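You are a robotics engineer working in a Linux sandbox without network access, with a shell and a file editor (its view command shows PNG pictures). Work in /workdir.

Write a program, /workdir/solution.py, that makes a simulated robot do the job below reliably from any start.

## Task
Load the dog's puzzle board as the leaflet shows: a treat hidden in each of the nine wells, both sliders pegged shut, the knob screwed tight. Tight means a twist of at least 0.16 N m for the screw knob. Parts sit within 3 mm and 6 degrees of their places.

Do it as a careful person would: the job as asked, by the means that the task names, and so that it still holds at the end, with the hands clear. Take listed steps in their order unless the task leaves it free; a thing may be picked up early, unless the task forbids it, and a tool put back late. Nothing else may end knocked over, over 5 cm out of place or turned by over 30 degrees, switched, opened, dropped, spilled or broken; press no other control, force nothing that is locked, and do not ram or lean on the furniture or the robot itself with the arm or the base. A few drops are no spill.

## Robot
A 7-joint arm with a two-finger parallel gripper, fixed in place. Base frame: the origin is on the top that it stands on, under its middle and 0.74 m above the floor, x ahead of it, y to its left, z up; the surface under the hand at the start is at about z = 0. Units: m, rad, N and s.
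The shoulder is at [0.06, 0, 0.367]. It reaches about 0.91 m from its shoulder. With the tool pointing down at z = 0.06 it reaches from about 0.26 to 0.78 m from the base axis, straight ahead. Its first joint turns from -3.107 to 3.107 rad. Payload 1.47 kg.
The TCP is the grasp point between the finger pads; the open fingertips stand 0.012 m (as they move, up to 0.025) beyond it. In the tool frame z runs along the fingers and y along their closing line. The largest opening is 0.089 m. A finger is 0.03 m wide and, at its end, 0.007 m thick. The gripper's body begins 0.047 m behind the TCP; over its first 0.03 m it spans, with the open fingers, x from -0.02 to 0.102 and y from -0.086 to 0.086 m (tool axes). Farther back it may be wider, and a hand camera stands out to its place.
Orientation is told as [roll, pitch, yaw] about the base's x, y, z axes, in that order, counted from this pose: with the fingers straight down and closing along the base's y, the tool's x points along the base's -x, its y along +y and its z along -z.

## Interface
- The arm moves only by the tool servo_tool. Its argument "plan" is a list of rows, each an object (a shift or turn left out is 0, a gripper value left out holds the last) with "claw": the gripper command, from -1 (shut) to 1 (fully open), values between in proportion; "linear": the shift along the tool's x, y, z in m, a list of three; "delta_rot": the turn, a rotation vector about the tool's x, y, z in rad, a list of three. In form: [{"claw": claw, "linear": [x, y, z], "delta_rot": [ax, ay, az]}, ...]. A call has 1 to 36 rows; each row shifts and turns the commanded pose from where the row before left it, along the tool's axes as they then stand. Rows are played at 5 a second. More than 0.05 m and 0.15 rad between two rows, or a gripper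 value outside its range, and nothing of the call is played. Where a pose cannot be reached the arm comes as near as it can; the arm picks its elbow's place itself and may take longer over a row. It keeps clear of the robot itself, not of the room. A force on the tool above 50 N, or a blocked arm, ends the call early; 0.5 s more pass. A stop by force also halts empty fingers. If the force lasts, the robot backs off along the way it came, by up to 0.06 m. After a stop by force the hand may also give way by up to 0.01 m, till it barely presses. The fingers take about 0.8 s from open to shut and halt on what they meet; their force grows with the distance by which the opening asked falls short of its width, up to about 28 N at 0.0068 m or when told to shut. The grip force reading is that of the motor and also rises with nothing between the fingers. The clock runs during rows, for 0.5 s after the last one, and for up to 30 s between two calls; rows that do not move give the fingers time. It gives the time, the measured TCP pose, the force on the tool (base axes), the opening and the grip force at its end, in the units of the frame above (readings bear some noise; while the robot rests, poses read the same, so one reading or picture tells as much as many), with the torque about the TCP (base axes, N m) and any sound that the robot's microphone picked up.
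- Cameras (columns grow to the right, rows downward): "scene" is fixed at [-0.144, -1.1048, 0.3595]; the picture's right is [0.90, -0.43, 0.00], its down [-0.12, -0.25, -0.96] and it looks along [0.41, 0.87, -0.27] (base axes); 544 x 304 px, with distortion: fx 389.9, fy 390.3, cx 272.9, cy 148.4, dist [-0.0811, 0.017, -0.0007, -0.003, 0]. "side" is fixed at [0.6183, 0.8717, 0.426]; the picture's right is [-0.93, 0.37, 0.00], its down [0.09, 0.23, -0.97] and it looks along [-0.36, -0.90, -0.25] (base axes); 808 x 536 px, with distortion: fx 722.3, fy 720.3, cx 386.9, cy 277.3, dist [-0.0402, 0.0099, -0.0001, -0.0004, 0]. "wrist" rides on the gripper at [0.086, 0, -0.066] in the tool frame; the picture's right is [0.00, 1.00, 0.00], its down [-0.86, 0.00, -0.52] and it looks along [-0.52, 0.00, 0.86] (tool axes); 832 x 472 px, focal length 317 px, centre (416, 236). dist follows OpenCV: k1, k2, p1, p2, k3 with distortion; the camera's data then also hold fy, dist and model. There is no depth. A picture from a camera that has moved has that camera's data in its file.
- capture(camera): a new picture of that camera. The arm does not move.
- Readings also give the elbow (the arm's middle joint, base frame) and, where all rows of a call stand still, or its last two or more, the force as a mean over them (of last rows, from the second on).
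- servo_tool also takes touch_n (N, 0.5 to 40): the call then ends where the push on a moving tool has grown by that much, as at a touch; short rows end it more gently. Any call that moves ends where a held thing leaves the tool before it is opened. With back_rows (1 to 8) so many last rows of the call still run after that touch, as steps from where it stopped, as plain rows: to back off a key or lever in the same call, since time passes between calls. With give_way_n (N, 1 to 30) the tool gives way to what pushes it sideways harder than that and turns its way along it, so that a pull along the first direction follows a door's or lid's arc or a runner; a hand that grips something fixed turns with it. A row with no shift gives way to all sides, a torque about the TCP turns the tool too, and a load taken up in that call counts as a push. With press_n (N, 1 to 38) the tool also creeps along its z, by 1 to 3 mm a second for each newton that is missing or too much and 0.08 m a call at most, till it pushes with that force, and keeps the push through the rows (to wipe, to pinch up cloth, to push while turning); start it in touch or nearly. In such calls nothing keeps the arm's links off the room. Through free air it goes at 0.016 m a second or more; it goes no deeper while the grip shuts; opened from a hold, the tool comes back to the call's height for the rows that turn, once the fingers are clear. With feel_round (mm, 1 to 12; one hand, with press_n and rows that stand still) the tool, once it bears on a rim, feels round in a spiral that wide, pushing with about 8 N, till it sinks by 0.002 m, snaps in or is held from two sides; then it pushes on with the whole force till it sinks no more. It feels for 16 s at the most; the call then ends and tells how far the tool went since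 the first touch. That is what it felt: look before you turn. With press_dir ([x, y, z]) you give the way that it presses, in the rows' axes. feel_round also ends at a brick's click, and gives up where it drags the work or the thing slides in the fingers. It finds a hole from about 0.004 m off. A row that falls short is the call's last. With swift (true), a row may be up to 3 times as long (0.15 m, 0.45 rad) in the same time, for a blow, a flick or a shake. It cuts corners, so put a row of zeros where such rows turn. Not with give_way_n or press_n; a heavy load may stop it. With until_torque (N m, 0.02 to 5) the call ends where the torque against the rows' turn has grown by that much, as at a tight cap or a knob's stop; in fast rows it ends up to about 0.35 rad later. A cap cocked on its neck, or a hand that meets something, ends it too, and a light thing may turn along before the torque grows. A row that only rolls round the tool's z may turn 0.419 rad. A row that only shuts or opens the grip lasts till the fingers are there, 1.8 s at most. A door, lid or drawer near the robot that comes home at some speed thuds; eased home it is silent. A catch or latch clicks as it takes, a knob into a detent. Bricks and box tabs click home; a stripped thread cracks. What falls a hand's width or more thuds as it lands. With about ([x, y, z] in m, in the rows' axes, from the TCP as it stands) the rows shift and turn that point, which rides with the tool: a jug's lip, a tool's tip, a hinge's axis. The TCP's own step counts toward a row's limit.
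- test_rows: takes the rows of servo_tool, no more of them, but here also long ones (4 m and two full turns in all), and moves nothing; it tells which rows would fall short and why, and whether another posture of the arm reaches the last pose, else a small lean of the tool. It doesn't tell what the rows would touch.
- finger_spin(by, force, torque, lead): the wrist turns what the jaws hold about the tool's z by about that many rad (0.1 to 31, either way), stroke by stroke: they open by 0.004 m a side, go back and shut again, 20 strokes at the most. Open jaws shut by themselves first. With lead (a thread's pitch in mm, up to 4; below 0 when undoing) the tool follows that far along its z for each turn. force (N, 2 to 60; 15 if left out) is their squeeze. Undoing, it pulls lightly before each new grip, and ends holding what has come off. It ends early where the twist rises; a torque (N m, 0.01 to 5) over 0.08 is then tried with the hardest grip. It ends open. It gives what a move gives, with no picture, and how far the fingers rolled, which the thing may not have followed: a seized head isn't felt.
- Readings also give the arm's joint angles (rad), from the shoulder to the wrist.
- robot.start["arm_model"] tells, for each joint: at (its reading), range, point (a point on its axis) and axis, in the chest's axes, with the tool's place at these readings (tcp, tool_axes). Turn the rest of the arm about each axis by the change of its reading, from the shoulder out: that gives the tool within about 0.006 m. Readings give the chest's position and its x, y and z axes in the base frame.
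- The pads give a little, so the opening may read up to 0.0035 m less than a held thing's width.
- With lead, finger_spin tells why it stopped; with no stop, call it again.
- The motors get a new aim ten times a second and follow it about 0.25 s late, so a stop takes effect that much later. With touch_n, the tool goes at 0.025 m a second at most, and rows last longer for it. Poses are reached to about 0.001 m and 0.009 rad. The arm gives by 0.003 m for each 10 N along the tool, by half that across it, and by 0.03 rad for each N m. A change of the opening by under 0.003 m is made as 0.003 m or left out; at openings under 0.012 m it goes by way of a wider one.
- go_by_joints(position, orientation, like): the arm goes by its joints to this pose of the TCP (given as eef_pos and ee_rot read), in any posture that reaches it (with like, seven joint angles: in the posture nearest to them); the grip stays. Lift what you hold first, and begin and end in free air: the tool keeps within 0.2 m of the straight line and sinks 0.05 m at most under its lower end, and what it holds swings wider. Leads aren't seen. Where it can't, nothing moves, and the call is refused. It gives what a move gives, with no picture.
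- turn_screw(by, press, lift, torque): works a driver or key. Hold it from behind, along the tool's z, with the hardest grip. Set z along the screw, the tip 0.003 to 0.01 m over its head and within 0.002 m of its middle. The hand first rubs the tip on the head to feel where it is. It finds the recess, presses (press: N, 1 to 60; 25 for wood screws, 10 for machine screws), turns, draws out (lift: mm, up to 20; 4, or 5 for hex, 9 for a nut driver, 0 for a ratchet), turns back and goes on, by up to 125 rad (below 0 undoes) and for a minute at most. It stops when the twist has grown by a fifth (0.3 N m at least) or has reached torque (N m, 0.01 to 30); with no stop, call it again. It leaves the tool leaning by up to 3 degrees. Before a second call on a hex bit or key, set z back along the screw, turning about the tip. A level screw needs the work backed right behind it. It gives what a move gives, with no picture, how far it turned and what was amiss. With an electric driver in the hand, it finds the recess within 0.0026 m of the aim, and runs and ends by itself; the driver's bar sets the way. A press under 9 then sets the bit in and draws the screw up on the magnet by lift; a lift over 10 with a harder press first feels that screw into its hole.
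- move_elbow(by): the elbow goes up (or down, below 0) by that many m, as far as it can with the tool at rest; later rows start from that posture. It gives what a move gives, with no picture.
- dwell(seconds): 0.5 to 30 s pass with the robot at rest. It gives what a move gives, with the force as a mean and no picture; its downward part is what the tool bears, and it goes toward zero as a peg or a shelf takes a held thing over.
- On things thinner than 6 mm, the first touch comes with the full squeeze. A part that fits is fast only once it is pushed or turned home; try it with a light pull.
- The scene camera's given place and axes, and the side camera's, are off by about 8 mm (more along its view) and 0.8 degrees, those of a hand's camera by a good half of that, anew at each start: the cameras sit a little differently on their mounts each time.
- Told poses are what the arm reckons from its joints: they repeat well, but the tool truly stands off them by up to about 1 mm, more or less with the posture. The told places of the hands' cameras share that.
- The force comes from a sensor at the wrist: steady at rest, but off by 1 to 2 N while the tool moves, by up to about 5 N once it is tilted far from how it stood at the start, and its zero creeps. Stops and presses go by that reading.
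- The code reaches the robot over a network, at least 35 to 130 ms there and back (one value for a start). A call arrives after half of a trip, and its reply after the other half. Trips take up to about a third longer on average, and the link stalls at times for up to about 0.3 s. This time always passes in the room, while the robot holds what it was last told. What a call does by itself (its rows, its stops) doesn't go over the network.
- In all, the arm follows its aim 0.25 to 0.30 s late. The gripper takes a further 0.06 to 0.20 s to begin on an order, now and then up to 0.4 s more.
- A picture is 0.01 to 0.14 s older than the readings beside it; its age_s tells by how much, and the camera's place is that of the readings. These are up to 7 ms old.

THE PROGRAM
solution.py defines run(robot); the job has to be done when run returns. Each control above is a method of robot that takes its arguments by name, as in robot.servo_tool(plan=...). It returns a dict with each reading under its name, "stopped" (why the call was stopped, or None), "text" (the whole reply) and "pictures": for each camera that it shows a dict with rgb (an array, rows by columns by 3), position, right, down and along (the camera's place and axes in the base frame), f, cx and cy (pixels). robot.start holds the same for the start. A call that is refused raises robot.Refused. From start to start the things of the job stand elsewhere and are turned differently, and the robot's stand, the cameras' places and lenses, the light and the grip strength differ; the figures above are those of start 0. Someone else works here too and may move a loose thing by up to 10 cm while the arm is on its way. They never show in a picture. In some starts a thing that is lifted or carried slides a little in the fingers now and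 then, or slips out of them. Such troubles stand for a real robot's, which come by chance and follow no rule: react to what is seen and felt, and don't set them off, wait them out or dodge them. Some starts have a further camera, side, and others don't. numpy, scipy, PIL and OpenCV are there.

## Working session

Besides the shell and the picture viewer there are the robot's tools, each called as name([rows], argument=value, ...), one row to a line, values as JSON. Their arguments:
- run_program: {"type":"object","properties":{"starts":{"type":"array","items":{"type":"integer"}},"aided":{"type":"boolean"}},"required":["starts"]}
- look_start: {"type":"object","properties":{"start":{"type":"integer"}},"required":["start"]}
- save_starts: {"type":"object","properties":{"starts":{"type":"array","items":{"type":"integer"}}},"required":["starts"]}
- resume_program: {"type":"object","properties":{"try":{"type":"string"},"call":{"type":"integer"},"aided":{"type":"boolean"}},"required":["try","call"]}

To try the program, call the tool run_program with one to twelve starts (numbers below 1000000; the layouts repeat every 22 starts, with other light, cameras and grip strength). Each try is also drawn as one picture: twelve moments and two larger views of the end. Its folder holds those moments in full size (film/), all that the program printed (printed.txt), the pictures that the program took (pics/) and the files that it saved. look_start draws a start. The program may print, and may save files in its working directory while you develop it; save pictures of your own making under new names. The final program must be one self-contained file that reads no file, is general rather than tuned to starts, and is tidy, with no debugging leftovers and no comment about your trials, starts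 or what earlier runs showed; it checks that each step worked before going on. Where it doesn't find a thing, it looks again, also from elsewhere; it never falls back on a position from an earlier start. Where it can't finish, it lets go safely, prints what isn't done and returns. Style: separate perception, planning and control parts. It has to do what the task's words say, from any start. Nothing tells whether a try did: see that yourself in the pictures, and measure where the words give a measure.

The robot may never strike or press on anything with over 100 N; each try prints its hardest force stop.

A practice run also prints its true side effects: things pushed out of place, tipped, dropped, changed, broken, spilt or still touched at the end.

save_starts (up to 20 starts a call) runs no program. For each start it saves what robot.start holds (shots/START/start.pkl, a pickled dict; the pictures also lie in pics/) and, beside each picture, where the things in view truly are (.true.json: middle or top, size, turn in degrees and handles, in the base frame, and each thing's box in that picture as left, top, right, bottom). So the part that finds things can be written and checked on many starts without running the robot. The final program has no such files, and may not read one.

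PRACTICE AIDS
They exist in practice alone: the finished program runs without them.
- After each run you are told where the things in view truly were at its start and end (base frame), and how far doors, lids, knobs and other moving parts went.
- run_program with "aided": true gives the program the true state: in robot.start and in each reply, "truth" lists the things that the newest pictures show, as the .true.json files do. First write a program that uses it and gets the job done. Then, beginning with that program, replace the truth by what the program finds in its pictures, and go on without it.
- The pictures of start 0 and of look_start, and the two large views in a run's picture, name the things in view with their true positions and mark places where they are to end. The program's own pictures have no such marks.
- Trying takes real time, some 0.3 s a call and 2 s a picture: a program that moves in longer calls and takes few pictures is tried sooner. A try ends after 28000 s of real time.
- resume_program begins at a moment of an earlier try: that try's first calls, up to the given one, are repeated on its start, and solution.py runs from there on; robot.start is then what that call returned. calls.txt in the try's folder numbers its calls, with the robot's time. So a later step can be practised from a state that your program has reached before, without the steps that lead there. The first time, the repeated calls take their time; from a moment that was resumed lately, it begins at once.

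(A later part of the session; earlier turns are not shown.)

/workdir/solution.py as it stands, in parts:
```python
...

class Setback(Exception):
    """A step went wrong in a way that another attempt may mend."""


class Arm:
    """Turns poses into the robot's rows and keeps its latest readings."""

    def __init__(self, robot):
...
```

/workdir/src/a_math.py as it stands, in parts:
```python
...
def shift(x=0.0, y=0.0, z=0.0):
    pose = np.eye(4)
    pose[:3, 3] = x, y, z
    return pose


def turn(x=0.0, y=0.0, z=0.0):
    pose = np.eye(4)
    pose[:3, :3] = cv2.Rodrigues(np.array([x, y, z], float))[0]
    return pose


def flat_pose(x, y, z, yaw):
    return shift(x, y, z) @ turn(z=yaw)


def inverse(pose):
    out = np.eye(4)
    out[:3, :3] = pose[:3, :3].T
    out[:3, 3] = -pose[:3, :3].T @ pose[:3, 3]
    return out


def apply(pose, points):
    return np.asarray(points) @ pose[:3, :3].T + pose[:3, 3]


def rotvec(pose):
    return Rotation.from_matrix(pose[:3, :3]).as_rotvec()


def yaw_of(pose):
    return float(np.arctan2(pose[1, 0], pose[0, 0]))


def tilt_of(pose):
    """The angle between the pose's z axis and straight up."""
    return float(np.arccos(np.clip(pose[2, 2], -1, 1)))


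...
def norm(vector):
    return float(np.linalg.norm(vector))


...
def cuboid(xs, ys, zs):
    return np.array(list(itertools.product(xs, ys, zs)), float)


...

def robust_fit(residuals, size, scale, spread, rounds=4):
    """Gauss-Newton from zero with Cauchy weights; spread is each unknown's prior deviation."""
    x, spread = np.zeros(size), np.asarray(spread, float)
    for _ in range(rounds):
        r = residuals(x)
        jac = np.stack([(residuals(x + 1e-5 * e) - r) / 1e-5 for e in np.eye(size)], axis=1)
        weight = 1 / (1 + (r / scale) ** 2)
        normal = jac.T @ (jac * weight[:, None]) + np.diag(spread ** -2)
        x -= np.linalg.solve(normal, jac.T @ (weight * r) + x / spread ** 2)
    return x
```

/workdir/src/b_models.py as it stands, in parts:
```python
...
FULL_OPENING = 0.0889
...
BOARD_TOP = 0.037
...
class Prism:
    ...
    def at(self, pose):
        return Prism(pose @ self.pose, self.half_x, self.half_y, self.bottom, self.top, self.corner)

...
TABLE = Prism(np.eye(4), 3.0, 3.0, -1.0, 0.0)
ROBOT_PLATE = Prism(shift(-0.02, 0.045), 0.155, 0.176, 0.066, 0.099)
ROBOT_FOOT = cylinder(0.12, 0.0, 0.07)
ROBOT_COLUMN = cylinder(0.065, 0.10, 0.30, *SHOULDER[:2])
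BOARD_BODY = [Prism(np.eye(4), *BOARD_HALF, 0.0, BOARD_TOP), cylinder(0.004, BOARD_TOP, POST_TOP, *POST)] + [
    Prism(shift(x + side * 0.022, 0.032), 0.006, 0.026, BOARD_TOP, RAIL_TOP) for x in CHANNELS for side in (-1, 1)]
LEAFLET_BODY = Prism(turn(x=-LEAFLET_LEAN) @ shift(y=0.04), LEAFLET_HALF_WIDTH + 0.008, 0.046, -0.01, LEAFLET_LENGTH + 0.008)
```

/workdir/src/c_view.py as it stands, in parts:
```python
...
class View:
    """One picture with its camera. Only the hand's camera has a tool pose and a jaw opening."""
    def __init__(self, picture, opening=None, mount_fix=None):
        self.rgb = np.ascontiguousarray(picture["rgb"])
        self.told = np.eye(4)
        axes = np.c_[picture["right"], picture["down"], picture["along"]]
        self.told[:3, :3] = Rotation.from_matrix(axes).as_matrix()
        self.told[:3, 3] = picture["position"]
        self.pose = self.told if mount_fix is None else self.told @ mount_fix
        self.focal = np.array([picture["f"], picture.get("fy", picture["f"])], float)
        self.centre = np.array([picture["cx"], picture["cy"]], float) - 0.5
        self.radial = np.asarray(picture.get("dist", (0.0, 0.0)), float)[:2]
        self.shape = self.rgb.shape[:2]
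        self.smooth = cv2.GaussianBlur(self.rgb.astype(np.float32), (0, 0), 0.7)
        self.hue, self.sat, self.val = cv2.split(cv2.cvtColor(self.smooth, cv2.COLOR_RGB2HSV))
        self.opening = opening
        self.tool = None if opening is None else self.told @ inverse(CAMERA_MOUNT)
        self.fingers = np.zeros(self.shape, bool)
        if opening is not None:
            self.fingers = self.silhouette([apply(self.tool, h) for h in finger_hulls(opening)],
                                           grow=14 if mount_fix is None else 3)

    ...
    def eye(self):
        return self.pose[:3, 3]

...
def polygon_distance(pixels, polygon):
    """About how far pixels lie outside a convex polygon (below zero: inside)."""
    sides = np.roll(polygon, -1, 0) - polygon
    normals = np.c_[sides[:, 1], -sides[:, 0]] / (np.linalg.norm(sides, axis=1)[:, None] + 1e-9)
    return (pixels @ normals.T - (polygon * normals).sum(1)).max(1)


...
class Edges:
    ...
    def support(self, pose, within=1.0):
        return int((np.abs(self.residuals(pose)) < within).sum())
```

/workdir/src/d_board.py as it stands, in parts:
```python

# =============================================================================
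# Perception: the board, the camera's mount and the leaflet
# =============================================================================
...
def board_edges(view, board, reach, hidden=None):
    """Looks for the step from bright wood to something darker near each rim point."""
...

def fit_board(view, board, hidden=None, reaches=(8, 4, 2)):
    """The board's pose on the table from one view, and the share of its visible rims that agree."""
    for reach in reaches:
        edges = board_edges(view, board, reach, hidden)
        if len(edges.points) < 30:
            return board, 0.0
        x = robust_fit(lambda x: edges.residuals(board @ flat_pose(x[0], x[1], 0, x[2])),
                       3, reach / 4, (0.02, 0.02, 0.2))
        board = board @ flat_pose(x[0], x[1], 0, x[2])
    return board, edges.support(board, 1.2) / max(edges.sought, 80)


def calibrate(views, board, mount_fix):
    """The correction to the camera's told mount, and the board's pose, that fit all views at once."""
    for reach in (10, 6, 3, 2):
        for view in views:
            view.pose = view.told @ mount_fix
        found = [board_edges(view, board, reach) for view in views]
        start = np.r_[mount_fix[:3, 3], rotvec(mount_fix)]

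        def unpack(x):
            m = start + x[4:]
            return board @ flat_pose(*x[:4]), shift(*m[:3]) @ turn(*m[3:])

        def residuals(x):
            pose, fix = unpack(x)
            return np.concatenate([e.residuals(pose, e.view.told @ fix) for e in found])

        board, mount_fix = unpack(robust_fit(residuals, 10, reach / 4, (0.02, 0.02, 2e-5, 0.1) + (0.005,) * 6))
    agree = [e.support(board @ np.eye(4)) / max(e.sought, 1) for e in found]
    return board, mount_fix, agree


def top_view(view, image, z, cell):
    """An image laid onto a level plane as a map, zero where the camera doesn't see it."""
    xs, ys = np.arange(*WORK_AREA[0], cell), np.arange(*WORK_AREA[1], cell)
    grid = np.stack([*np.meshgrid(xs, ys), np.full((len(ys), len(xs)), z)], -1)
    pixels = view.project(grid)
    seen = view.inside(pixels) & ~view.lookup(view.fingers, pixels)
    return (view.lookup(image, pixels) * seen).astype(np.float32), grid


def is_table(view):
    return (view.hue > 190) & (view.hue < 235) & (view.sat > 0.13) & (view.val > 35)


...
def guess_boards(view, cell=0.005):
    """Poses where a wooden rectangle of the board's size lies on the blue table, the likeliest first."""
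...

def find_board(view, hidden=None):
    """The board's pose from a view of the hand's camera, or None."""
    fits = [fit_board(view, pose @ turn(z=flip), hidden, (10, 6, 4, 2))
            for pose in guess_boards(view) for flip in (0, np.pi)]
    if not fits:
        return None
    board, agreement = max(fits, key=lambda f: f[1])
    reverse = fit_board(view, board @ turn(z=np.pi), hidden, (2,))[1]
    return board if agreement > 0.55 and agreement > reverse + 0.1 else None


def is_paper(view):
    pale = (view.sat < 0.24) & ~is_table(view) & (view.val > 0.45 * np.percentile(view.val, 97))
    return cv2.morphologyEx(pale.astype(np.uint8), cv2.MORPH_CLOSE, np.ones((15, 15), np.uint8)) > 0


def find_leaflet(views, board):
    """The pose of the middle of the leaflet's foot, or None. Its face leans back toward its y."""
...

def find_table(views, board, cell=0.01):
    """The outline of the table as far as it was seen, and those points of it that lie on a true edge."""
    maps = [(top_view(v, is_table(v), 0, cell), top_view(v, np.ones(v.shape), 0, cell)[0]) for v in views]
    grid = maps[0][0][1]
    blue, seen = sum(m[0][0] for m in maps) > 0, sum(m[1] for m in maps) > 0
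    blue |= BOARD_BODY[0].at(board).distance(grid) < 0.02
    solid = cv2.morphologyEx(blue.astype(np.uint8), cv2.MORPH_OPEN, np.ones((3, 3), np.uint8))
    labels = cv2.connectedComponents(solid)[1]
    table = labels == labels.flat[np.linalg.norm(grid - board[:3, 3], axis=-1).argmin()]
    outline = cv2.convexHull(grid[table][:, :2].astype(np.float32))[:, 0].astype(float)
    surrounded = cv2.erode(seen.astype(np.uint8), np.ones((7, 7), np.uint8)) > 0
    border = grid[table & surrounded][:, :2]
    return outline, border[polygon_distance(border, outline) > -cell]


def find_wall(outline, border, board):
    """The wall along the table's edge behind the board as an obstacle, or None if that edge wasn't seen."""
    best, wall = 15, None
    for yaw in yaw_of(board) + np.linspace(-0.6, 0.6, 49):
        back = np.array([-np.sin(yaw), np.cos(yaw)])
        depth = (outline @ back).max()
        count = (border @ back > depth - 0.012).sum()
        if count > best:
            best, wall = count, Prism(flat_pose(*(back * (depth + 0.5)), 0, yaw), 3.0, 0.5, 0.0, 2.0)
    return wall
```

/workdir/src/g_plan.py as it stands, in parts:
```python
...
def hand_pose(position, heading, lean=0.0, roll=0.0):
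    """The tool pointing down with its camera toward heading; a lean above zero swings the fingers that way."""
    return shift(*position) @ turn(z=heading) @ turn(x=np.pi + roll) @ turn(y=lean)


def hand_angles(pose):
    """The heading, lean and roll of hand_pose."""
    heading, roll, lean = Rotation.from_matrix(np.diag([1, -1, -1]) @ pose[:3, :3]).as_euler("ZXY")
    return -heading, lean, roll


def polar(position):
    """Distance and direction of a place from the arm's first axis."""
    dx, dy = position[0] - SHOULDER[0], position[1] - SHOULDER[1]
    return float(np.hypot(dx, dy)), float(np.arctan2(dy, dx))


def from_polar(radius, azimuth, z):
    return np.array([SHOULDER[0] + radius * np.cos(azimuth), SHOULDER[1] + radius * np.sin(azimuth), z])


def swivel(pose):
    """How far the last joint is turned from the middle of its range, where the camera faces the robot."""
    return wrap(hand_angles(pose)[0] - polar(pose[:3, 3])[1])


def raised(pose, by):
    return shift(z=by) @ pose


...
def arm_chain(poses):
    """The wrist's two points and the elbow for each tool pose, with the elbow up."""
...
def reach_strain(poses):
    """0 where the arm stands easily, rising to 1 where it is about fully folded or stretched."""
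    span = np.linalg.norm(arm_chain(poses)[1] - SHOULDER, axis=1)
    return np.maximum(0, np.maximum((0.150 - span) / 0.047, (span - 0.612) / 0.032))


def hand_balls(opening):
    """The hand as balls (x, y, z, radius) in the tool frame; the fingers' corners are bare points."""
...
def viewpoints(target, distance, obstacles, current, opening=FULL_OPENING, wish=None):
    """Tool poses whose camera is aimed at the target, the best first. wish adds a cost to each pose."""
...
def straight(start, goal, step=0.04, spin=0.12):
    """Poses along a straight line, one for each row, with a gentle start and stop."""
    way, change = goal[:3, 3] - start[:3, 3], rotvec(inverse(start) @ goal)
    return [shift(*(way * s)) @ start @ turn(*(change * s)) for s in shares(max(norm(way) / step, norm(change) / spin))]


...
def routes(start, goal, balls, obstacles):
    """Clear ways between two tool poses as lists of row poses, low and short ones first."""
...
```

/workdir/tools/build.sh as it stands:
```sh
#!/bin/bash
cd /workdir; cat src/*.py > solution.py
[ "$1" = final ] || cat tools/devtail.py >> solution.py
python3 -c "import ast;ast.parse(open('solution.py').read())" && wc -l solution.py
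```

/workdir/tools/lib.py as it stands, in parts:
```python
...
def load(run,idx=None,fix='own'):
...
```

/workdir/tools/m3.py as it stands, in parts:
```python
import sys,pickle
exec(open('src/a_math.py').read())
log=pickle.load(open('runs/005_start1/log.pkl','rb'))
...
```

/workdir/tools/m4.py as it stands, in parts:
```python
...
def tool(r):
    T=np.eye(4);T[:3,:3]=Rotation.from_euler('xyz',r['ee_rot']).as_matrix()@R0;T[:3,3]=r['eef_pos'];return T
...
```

```bash
cd /workdir && python3 - <<'E'
import re
p='src/a_math.py';s=open(p).read()
s=s.replace('''def inverse(pose):''','''def motion(x):
    """A pose from three shifts and a rotation vector."""
    return shift(*x[:3]) @ turn(*x[3:])


def inverse(pose):''')
s=s.replace('''def tilt_of(pose):''','''def levelled(pose, z=0.0):
    return flat_pose(pose[0, 3], pose[1, 3], z, yaw_of(pose))


def tilt_of(pose):''')
open(p,'w').write(s)

p='src/d_board.py';s=open(p).read()
a=s.index('def fit_board');b=s.index('def top_view')
s=s[:a]+'''def fit_board(view, board, hidden=None, reaches=(8, 4, 2)):
    """The board's pose as one view has it, and the share of its visible rims that agree.

    Height and tilt are fitted too, since they take up the error of the camera's own pose.
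    """
    height, tilt = (0.001, 0.003) if view.calibrated else (0.012, 0.02)
    total = np.zeros(6)
    for reach in reaches:
        edges = board_edges(view, board @ motion(total), reach, hidden)
        if len(edges.points) < 40:
            return board, 0.0
        total = robust_fit(lambda x: edges.residuals(board @ motion(x)) / max(1, reach / 2), total, 0.5,
                           (0.02, 0.02, height, tilt, tilt, 0.2))
    board = board @ motion(total)
    return board, edges.support(board, 1.2) / max(edges.sought, 100)


def calibrate(sightings):
    """The correction to the camera's told mount that brings all (view, board pose) pairs to one place.

    Also gives that place and how far each sighting stays off it.
    """
    corners = cuboid((-0.12, 0.12), (-0.08, 0.08), (BOARD_TOP,))
    first = levelled(sightings[-1][1])

    def errors(x):
        place = apply(first @ flat_pose(x[6], x[7], 0, x[8]), corners)
        return np.array([apply(view.told @ motion(x[:6]) @ inverse(view.pose) @ board, corners) - place
                         for view, board in sightings])

    x = robust_fit(lambda x: errors(x).ravel() / 0.001, np.zeros(9), 3.0, (0.006,) * 3 + (0.01,) * 3 + (0.05, 0.05, 0.2), 8)
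    return motion(x[:6]), first @ flat_pose(x[6], x[7], 0, x[8]), np.linalg.norm(errors(x), axis=-1).mean(1)


'''+s[b:]
a=s.index('def find_board');b=s.index('def is_paper')
s=s[:a]+'''def find_board(view, expected=None, hide=lambda board: None):
    """The board's pose from a view of the hand's camera, or None. hide(board) masks what covers it."""
    if expected is not None:
        for reaches in ((6, 3, 2), (20, 12, 6, 3, 2)):
            board, agreement = fit_board(view, expected, hide(expected), reaches)
            if agreement > 0.72:
                return board
    guesses = [pose @ turn(z=flip) for pose in guess_boards(view) for flip in (0, np.pi)]
    fits = [fit_board(view, pose, hide(pose), (14, 10, 6, 3, 2)) for pose in guesses]
    board, agreement = max(fits, key=lambda fit: fit[1], default=(None, 0))
    if agreement > 0.72 and agreement > fit_board(view, board @ turn(z=np.pi), hide(board), (2,))[1] + 0.1:
        return board
    return None


'''+s[b:]
a=s.index('def find_table');b=s.index('def find_wall')
s=s[:a]+'''def find_table(views, cell=0.01):
    """The outline of the table as far as it was seen, and those points of it that lie on a true edge."""
    maps = [(top_view(v, is_table(v), 0, cell), top_view(v, np.ones(v.shape), 0, cell)[0]) for v in views]
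    grid = maps[0][0][1]
    blue, seen = sum(m[0][0] for m in maps) > 0, sum(m[1] for m in maps) > 0
    solid = cv2.morphologyEx(blue.astype(np.uint8), cv2.MORPH_OPEN, np.ones((5, 5), np.uint8))
    count, labels, stats, _ = cv2.connectedComponentsWithStats(solid)
    if count < 2:
        raise Setback("no table in sight")
    areas = stats[1:, cv2.CC_STAT_AREA]
    table = np.isin(labels, 1 + np.flatnonzero(areas > 0.25 * areas.max()))
    outline = cv2.convexHull(grid[table][:, :2].astype(np.float32))[:, 0].astype(float)
    surrounded = cv2.erode(seen.astype(np.uint8), np.ones((7, 7), np.uint8)) > 0
    border = grid[table & surrounded][:, :2]
    return outline, border[polygon_distance(border, outline) > -cell]


'''+s[b:]
open(p,'w').write(s)

p='src/a_math.py';s=open(p).read()
a=s.index('def robust_fit')
s=s[:a]+'''def robust_fit(residuals, start, scale, spread, rounds=4):
    """Gauss-Newton with Cauchy weights; spread is each unknown's prior deviation from zero."""
    x, spread = np.array(start, float), np.asarray(spread, float)
    for _ in range(rounds):
        r = residuals(x)
        jac = np.stack([(residuals(x + 1e-5 * e) - r) / 1e-5 for e in np.eye(len(x))], axis=1)
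        weight = 1 / (1 + (r / scale) ** 2)
        normal = jac.T @ (jac * weight[:, None]) + np.diag(spread ** -2)
        x -= np.linalg.solve(normal, jac.T @ (weight * r) + x / spread ** 2)
    return x
'''
s=s.replace('''# =============================================================================
# Geometry''','''
class Setback(Exception):
    """A step went wrong in a way that another attempt may mend."""


# =============================================================================
# Geometry''')
open(p,'w').write(s)

p='src/c_view.py';s=open(p).read()
s=s.replace('''        self.pose = self.told if mount_fix is None else self.told @ mount_fix
''','''        self.calibrated = mount_fix is not None
        self.pose = self.told @ mount_fix if self.calibrated else self.told
''')
open(p,'w').write(s)
E
cat > src/h_control.py <<'E'


# =============================================================================
# Control: the arm, the jaws and the hand's camera
# =============================================================================

class Arm:
    """Turns poses into the robot's rows and keeps its latest readings."""

    def __init__(self, robot):
        self.robot = robot
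        self.mount_fix = None
        self.bias = np.zeros(3)
        self.read(robot.start)

    def read(self, reply):
        self.reply = reply
        self.tool = shift(*(reply["eef_pos"] + self.bias))
        self.tool[:3, :3] = Rotation.from_euler("xyz", reply["ee_rot"]).as_matrix() @ np.diag([-1.0, 1.0, -1.0])
        self.opening = reply["opening"]
        self.force = np.array(reply["contact_force"], float)
        self.stopped = reply["stopped"]

    def rows(self, poses):
        steps = [inverse(a) @ b for a, b in zip([self.tool] + poses, poses)]
        return [{"linear": step[:3, 3].tolist(), "delta_rot": rotvec(step).tolist()} for step in steps]

    def can_follow(self, poses):
        stride = int(np.ceil(len(poses) / 36))
        return "every row is in reach" in self.robot.test_rows(plan=self.rows(poses[::-stride][::-1]))["text"]

    def follow(self, poses, opening=None, **options):
        """Plays the poses as rows. Tells whether the tool got to the last one unhindered."""
        for first in range(0, len(poses), 36):
            part = poses[first:first + 36]
            plan = self.rows(part)
            if opening is not None:
                plan[0]["claw"] = float(np.clip(2 * opening / FULL_OPENING - 1, -1, 1))
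            self.read(self.robot.servo_tool(plan=plan, **options))
            error = inverse(part[-1]) @ self.tool
            if self.stopped or norm(error[:3, 3]) > 0.007 or norm(rotvec(error)) > 0.03:
                return False
        return True

    def line(self, goal, step=0.04, **options):
        return self.follow(straight(self.tool, goal, step), **options)

    def jaws(self, opening):
        self.follow([self.tool], opening)

    def lift_elbow(self):
        """Brings the elbow back up where it has swung out to the side."""
        if arm_chain(self.tool[None])[2][0, 2] - self.reply["elbow"][2] > 0.02 and reach_strain(self.tool[None])[0] < 0.1:
            try:
                self.read(self.robot.move_elbow(by=0.2))
            except self.robot.Refused:
                pass

    def change_posture(self, goal):
        """Goes to the goal by the joints, ending with the elbow up and the last joint near its middle."""
        angles = Rotation.from_matrix(goal[:3, :3] @ np.diag([-1.0, 1.0, -1.0])).as_euler("xyz")
        like = [polar(goal[:3, 3])[1], -0.3, 0.0, 2.2, 0.0, 1.0, -float(swivel(goal))]
        self.read(self.robot.go_by_joints(position=goal[:3, 3].tolist(), orientation=angles.tolist(), like=like))

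    def look(self):
        """A picture of the hand's camera; the camera's pose is the steadier reading of the tool's, too."""
        view = View(self.robot.capture(camera="wrist")["pictures"]["wrist"], self.opening, self.mount_fix)
        self.bias = view.tool[:3, 3] - self.reply["eef_pos"]
        self.tool = view.tool
        return view
E
cat > src/i_job.py <<'E'


# =============================================================================
# The job
# =============================================================================

HIGH = 0.40


class Scene:
    """What is known about the table."""

    def __init__(self):
        self.board = self.leaflet = self.wall = self.table = None
        self.things = []

    def obstacles(self, but=None):
        found = [TABLE, ROBOT_PLATE, ROBOT_FOOT, ROBOT_COLUMN]
        found += [] if self.board is None else [body.at(self.board) for body in BOARD_BODY]
        found += [] if self.leaflet is None else [LEAFLET_BODY.at(self.leaflet)]
        found += [] if self.wall is None else [self.wall]
        return found + [body.at(t.pose) for t in self.things if t is not but for body in t.kind.bodies]

    def map_room(self, views):
        self.leaflet = find_leaflet(views, self.board)
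        self.table, border = find_table(views)
        self.wall = find_wall(self.table, border, self.board)


class Job:
    def __init__(self, robot):
        self.arm = Arm(robot)
        self.scene = Scene()

    def travel(self, goal, balls=None, obstacles=None, opening=None):
        balls = hand_balls(self.arm.opening) if balls is None else balls
        obstacles = self.scene.obstacles() if obstacles is None else obstacles
        for way in itertools.islice(routes(self.arm.tool, goal, balls, obstacles), 0, 24, 2):
            if self.arm.can_follow(way):
                if not self.arm.follow(way, opening):
                    raise Setback(f"the arm stopped on its way: {self.arm.stopped}")
                self.arm.lift_elbow()
                return True
        return False

    def look_at(self, target, distance, wish=None):
        for pose in viewpoints(np.asarray(target, float), distance, self.scene.obstacles(), self.arm.tool, wish=wish)[:6]:
            if self.travel(pose):
                return self.arm.look()
        return None

    def search_board(self):
        """Looks down from high up, first at the start and then from farther along the table."""
        arm = self.arm
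        radius, azimuth = polar(arm.tool[:3, 3])
        radius = np.clip(radius, 0.40, 0.48)
        arm.line(raised(arm.tool, max(0.0, HIGH - arm.tool[2, 3])), opening=FULL_OPENING)
        arm.change_posture(hand_pose(from_polar(radius, azimuth, HIGH), azimuth, 0.3))
        views, left = [], [azimuth + 0.4 * k for k in (1, -1, 2, -2, 3, -3, 4, -4)]
        while True:
            views.append(arm.look())
            board = find_board(views[-1])
            if board is not None:
                return levelled(board), views
            table = find_table(views)[0]
            inward = [a for a in left if abs(a) < 2.4 and polygon_distance(from_polar(radius, a, 0)[None, :2], table) < -0.12]
            if not inward:
                raise Setback("the board isn't in sight")
            left.remove(inward[0])
            self.travel(hand_pose(from_polar(radius, inward[0], HIGH), inward[0], 0.3))

    def overview(self):
        """High views of the board and of the table beyond both its ends."""
        spots = [apply(self.scene.board, (x, 0.06, 0)) for x in (-0.27, 0.02, 0.33)]
        spots.sort(key=lambda spot: polar(spot)[1])
        if norm(spots[0] - self.arm.tool[:3, 3]) > norm(spots[-1] - self.arm.tool[:3, 3]):
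            spots.reverse()
        views = []
        for radius, azimuth in map(polar, spots):
            lean = float(np.interp(radius, (0.25, 0.55), (0.2, 0.5)))
            if self.travel(hand_pose(from_polar(np.clip(radius + 0.06, 0.40, 0.60), azimuth, HIGH), azimuth, lean)):
                views.append(self.arm.look())
        return views

    def survey(self):
        arm, scene = self.arm, self.scene
        scene.board, views = self.search_board()
        scene.map_room(views)
        print('board',scene.board[:2,3],np.degrees(yaw_of(scene.board)),len(views))
        high = self.overview()
        seen = [(view, find_board(view, scene.board)) for view in high]
        scene.board = next((levelled(board) for _, board in seen[::-1] if board is not None), scene.board)
        scene.map_room(views + high)
        print('leaflet',None if scene.leaflet is None else (scene.leaflet[:2,3],np.degrees(yaw_of(scene.leaflet))),'wall',None if scene.wall is None else (norm(scene.wall.pose[:2,3])-.5,np.degrees(yaw_of(scene.wall.pose))))
        for turned, distance in ((-1.7, 0.22), (0.0, 0.19), (1.7, 0.22)):
            view = self.look_at(apply(scene.board, (0, 0.02, BOARD_TOP)), distance,
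                                lambda pose: 3 * abs(swivel(pose) - turned) + 6 * abs(hand_angles(pose)[1]))
            print('cal',arm.reply['joint angles'],arm.tool[:3,3])
            seen += [(view, find_board(view, scene.board))] if view else []
        fix, b, errors = calibrate([s for s in seen if s[1] is not None])
        print(b[:2,3],np.degrees(yaw_of(b)),fix[:3,3]*1e3,rotvec(fix)*1e3,[s[1] is not None for s in seen],np.round(errors*1e3,2))
        arm.mount_fix = fix
        scene.board = b
        for p,d in (((-0.31, 0.0, 0),.2), ((0.28, 0.07, 0),.2), ((0.30, -0.08, 0),.2), ((0.42, 0.0, 0),.2)):
            self.look_at(apply(b, p), d)
            print('view',arm.reply['joint angles'],arm.tool[:3,3])


def run(robot):
    Job(robot).survey()
E
cat > /tmp/c.py <<'E'
exec(open('/workdir/tools/lib.py').read())
for run in ('runs/007_start7','runs/007_start8'):
    V=load(run,fix='own');S=[]
    for v in V[:7]:
        t=time.time();b=find_board(v)
        print(None if b is None else (b[:3,3].round(4),round(np.degrees(yaw_of(b)),2),round(tilt_of(b),3),round(fit_board(v,b,None,(2,))[1],2)),round(time.time()-t,2))
        if b is not None:S.append((v,b))
    fix,b,e=calibrate(S);print(b[:2,3],np.degrees(yaw_of(b)),fix[:3,3]*1e3,rotvec(fix)*1e3,e*1e3)
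E
python3 /tmp/c.py; tools/build.sh
```

```text
(array([ 0.3508, -0.3118,  0.0136]), np.float64(-3.47), 0.002, 0.99) 0.4
None 0.4
None 0.39
(array([ 0.3486, -0.3104,  0.0137]), np.float64(-3.46), 0.001, 0.99) 0.41
[ 0.35083582 -0.30751359] -3.690017128771164 [-3.13370692 -2.48723407 13.1445475 ] [ 1.18148063 -1.93965882  3.55885353] [0.09305109 0.17169141]
(array([ 0.2405, -0.1706,  0.0119]), np.float64(-89.13), 0.007, 1.0) 0.38
(array([ 0.2377, -0.1704,  0.0103]), np.float64(-89.06), 0.013, 0.97) 0.4
None 0.39
(array([ 0.2362, -0.1707,  0.0087]), np.float64(-88.97), 0.008, 0.94) 0.41
(array([ 0.2412, -0.1715,  0.0085]), np.float64(-88.99), 0.008, 0.98) 0.42
(array([ 0.2401, -0.1705,  0.009 ]), np.float64(-89.1), 0.009, 0.99) 0.38
(array([ 0.2408, -0.1665,  0.0084]), np.float64(-88.98), 0.008, 0.98) 0.39
[ 0.23922218 -0.16913353] -89.13233796401194 [ 2.1068171  -0.83484887  9.37512577] [ 2.00586482 -7.97796384 -1.51610754] [1.26150604 0.95259814 0.28122041 0.66606529 0.37135917 0.66528305]
932 solution.py
```

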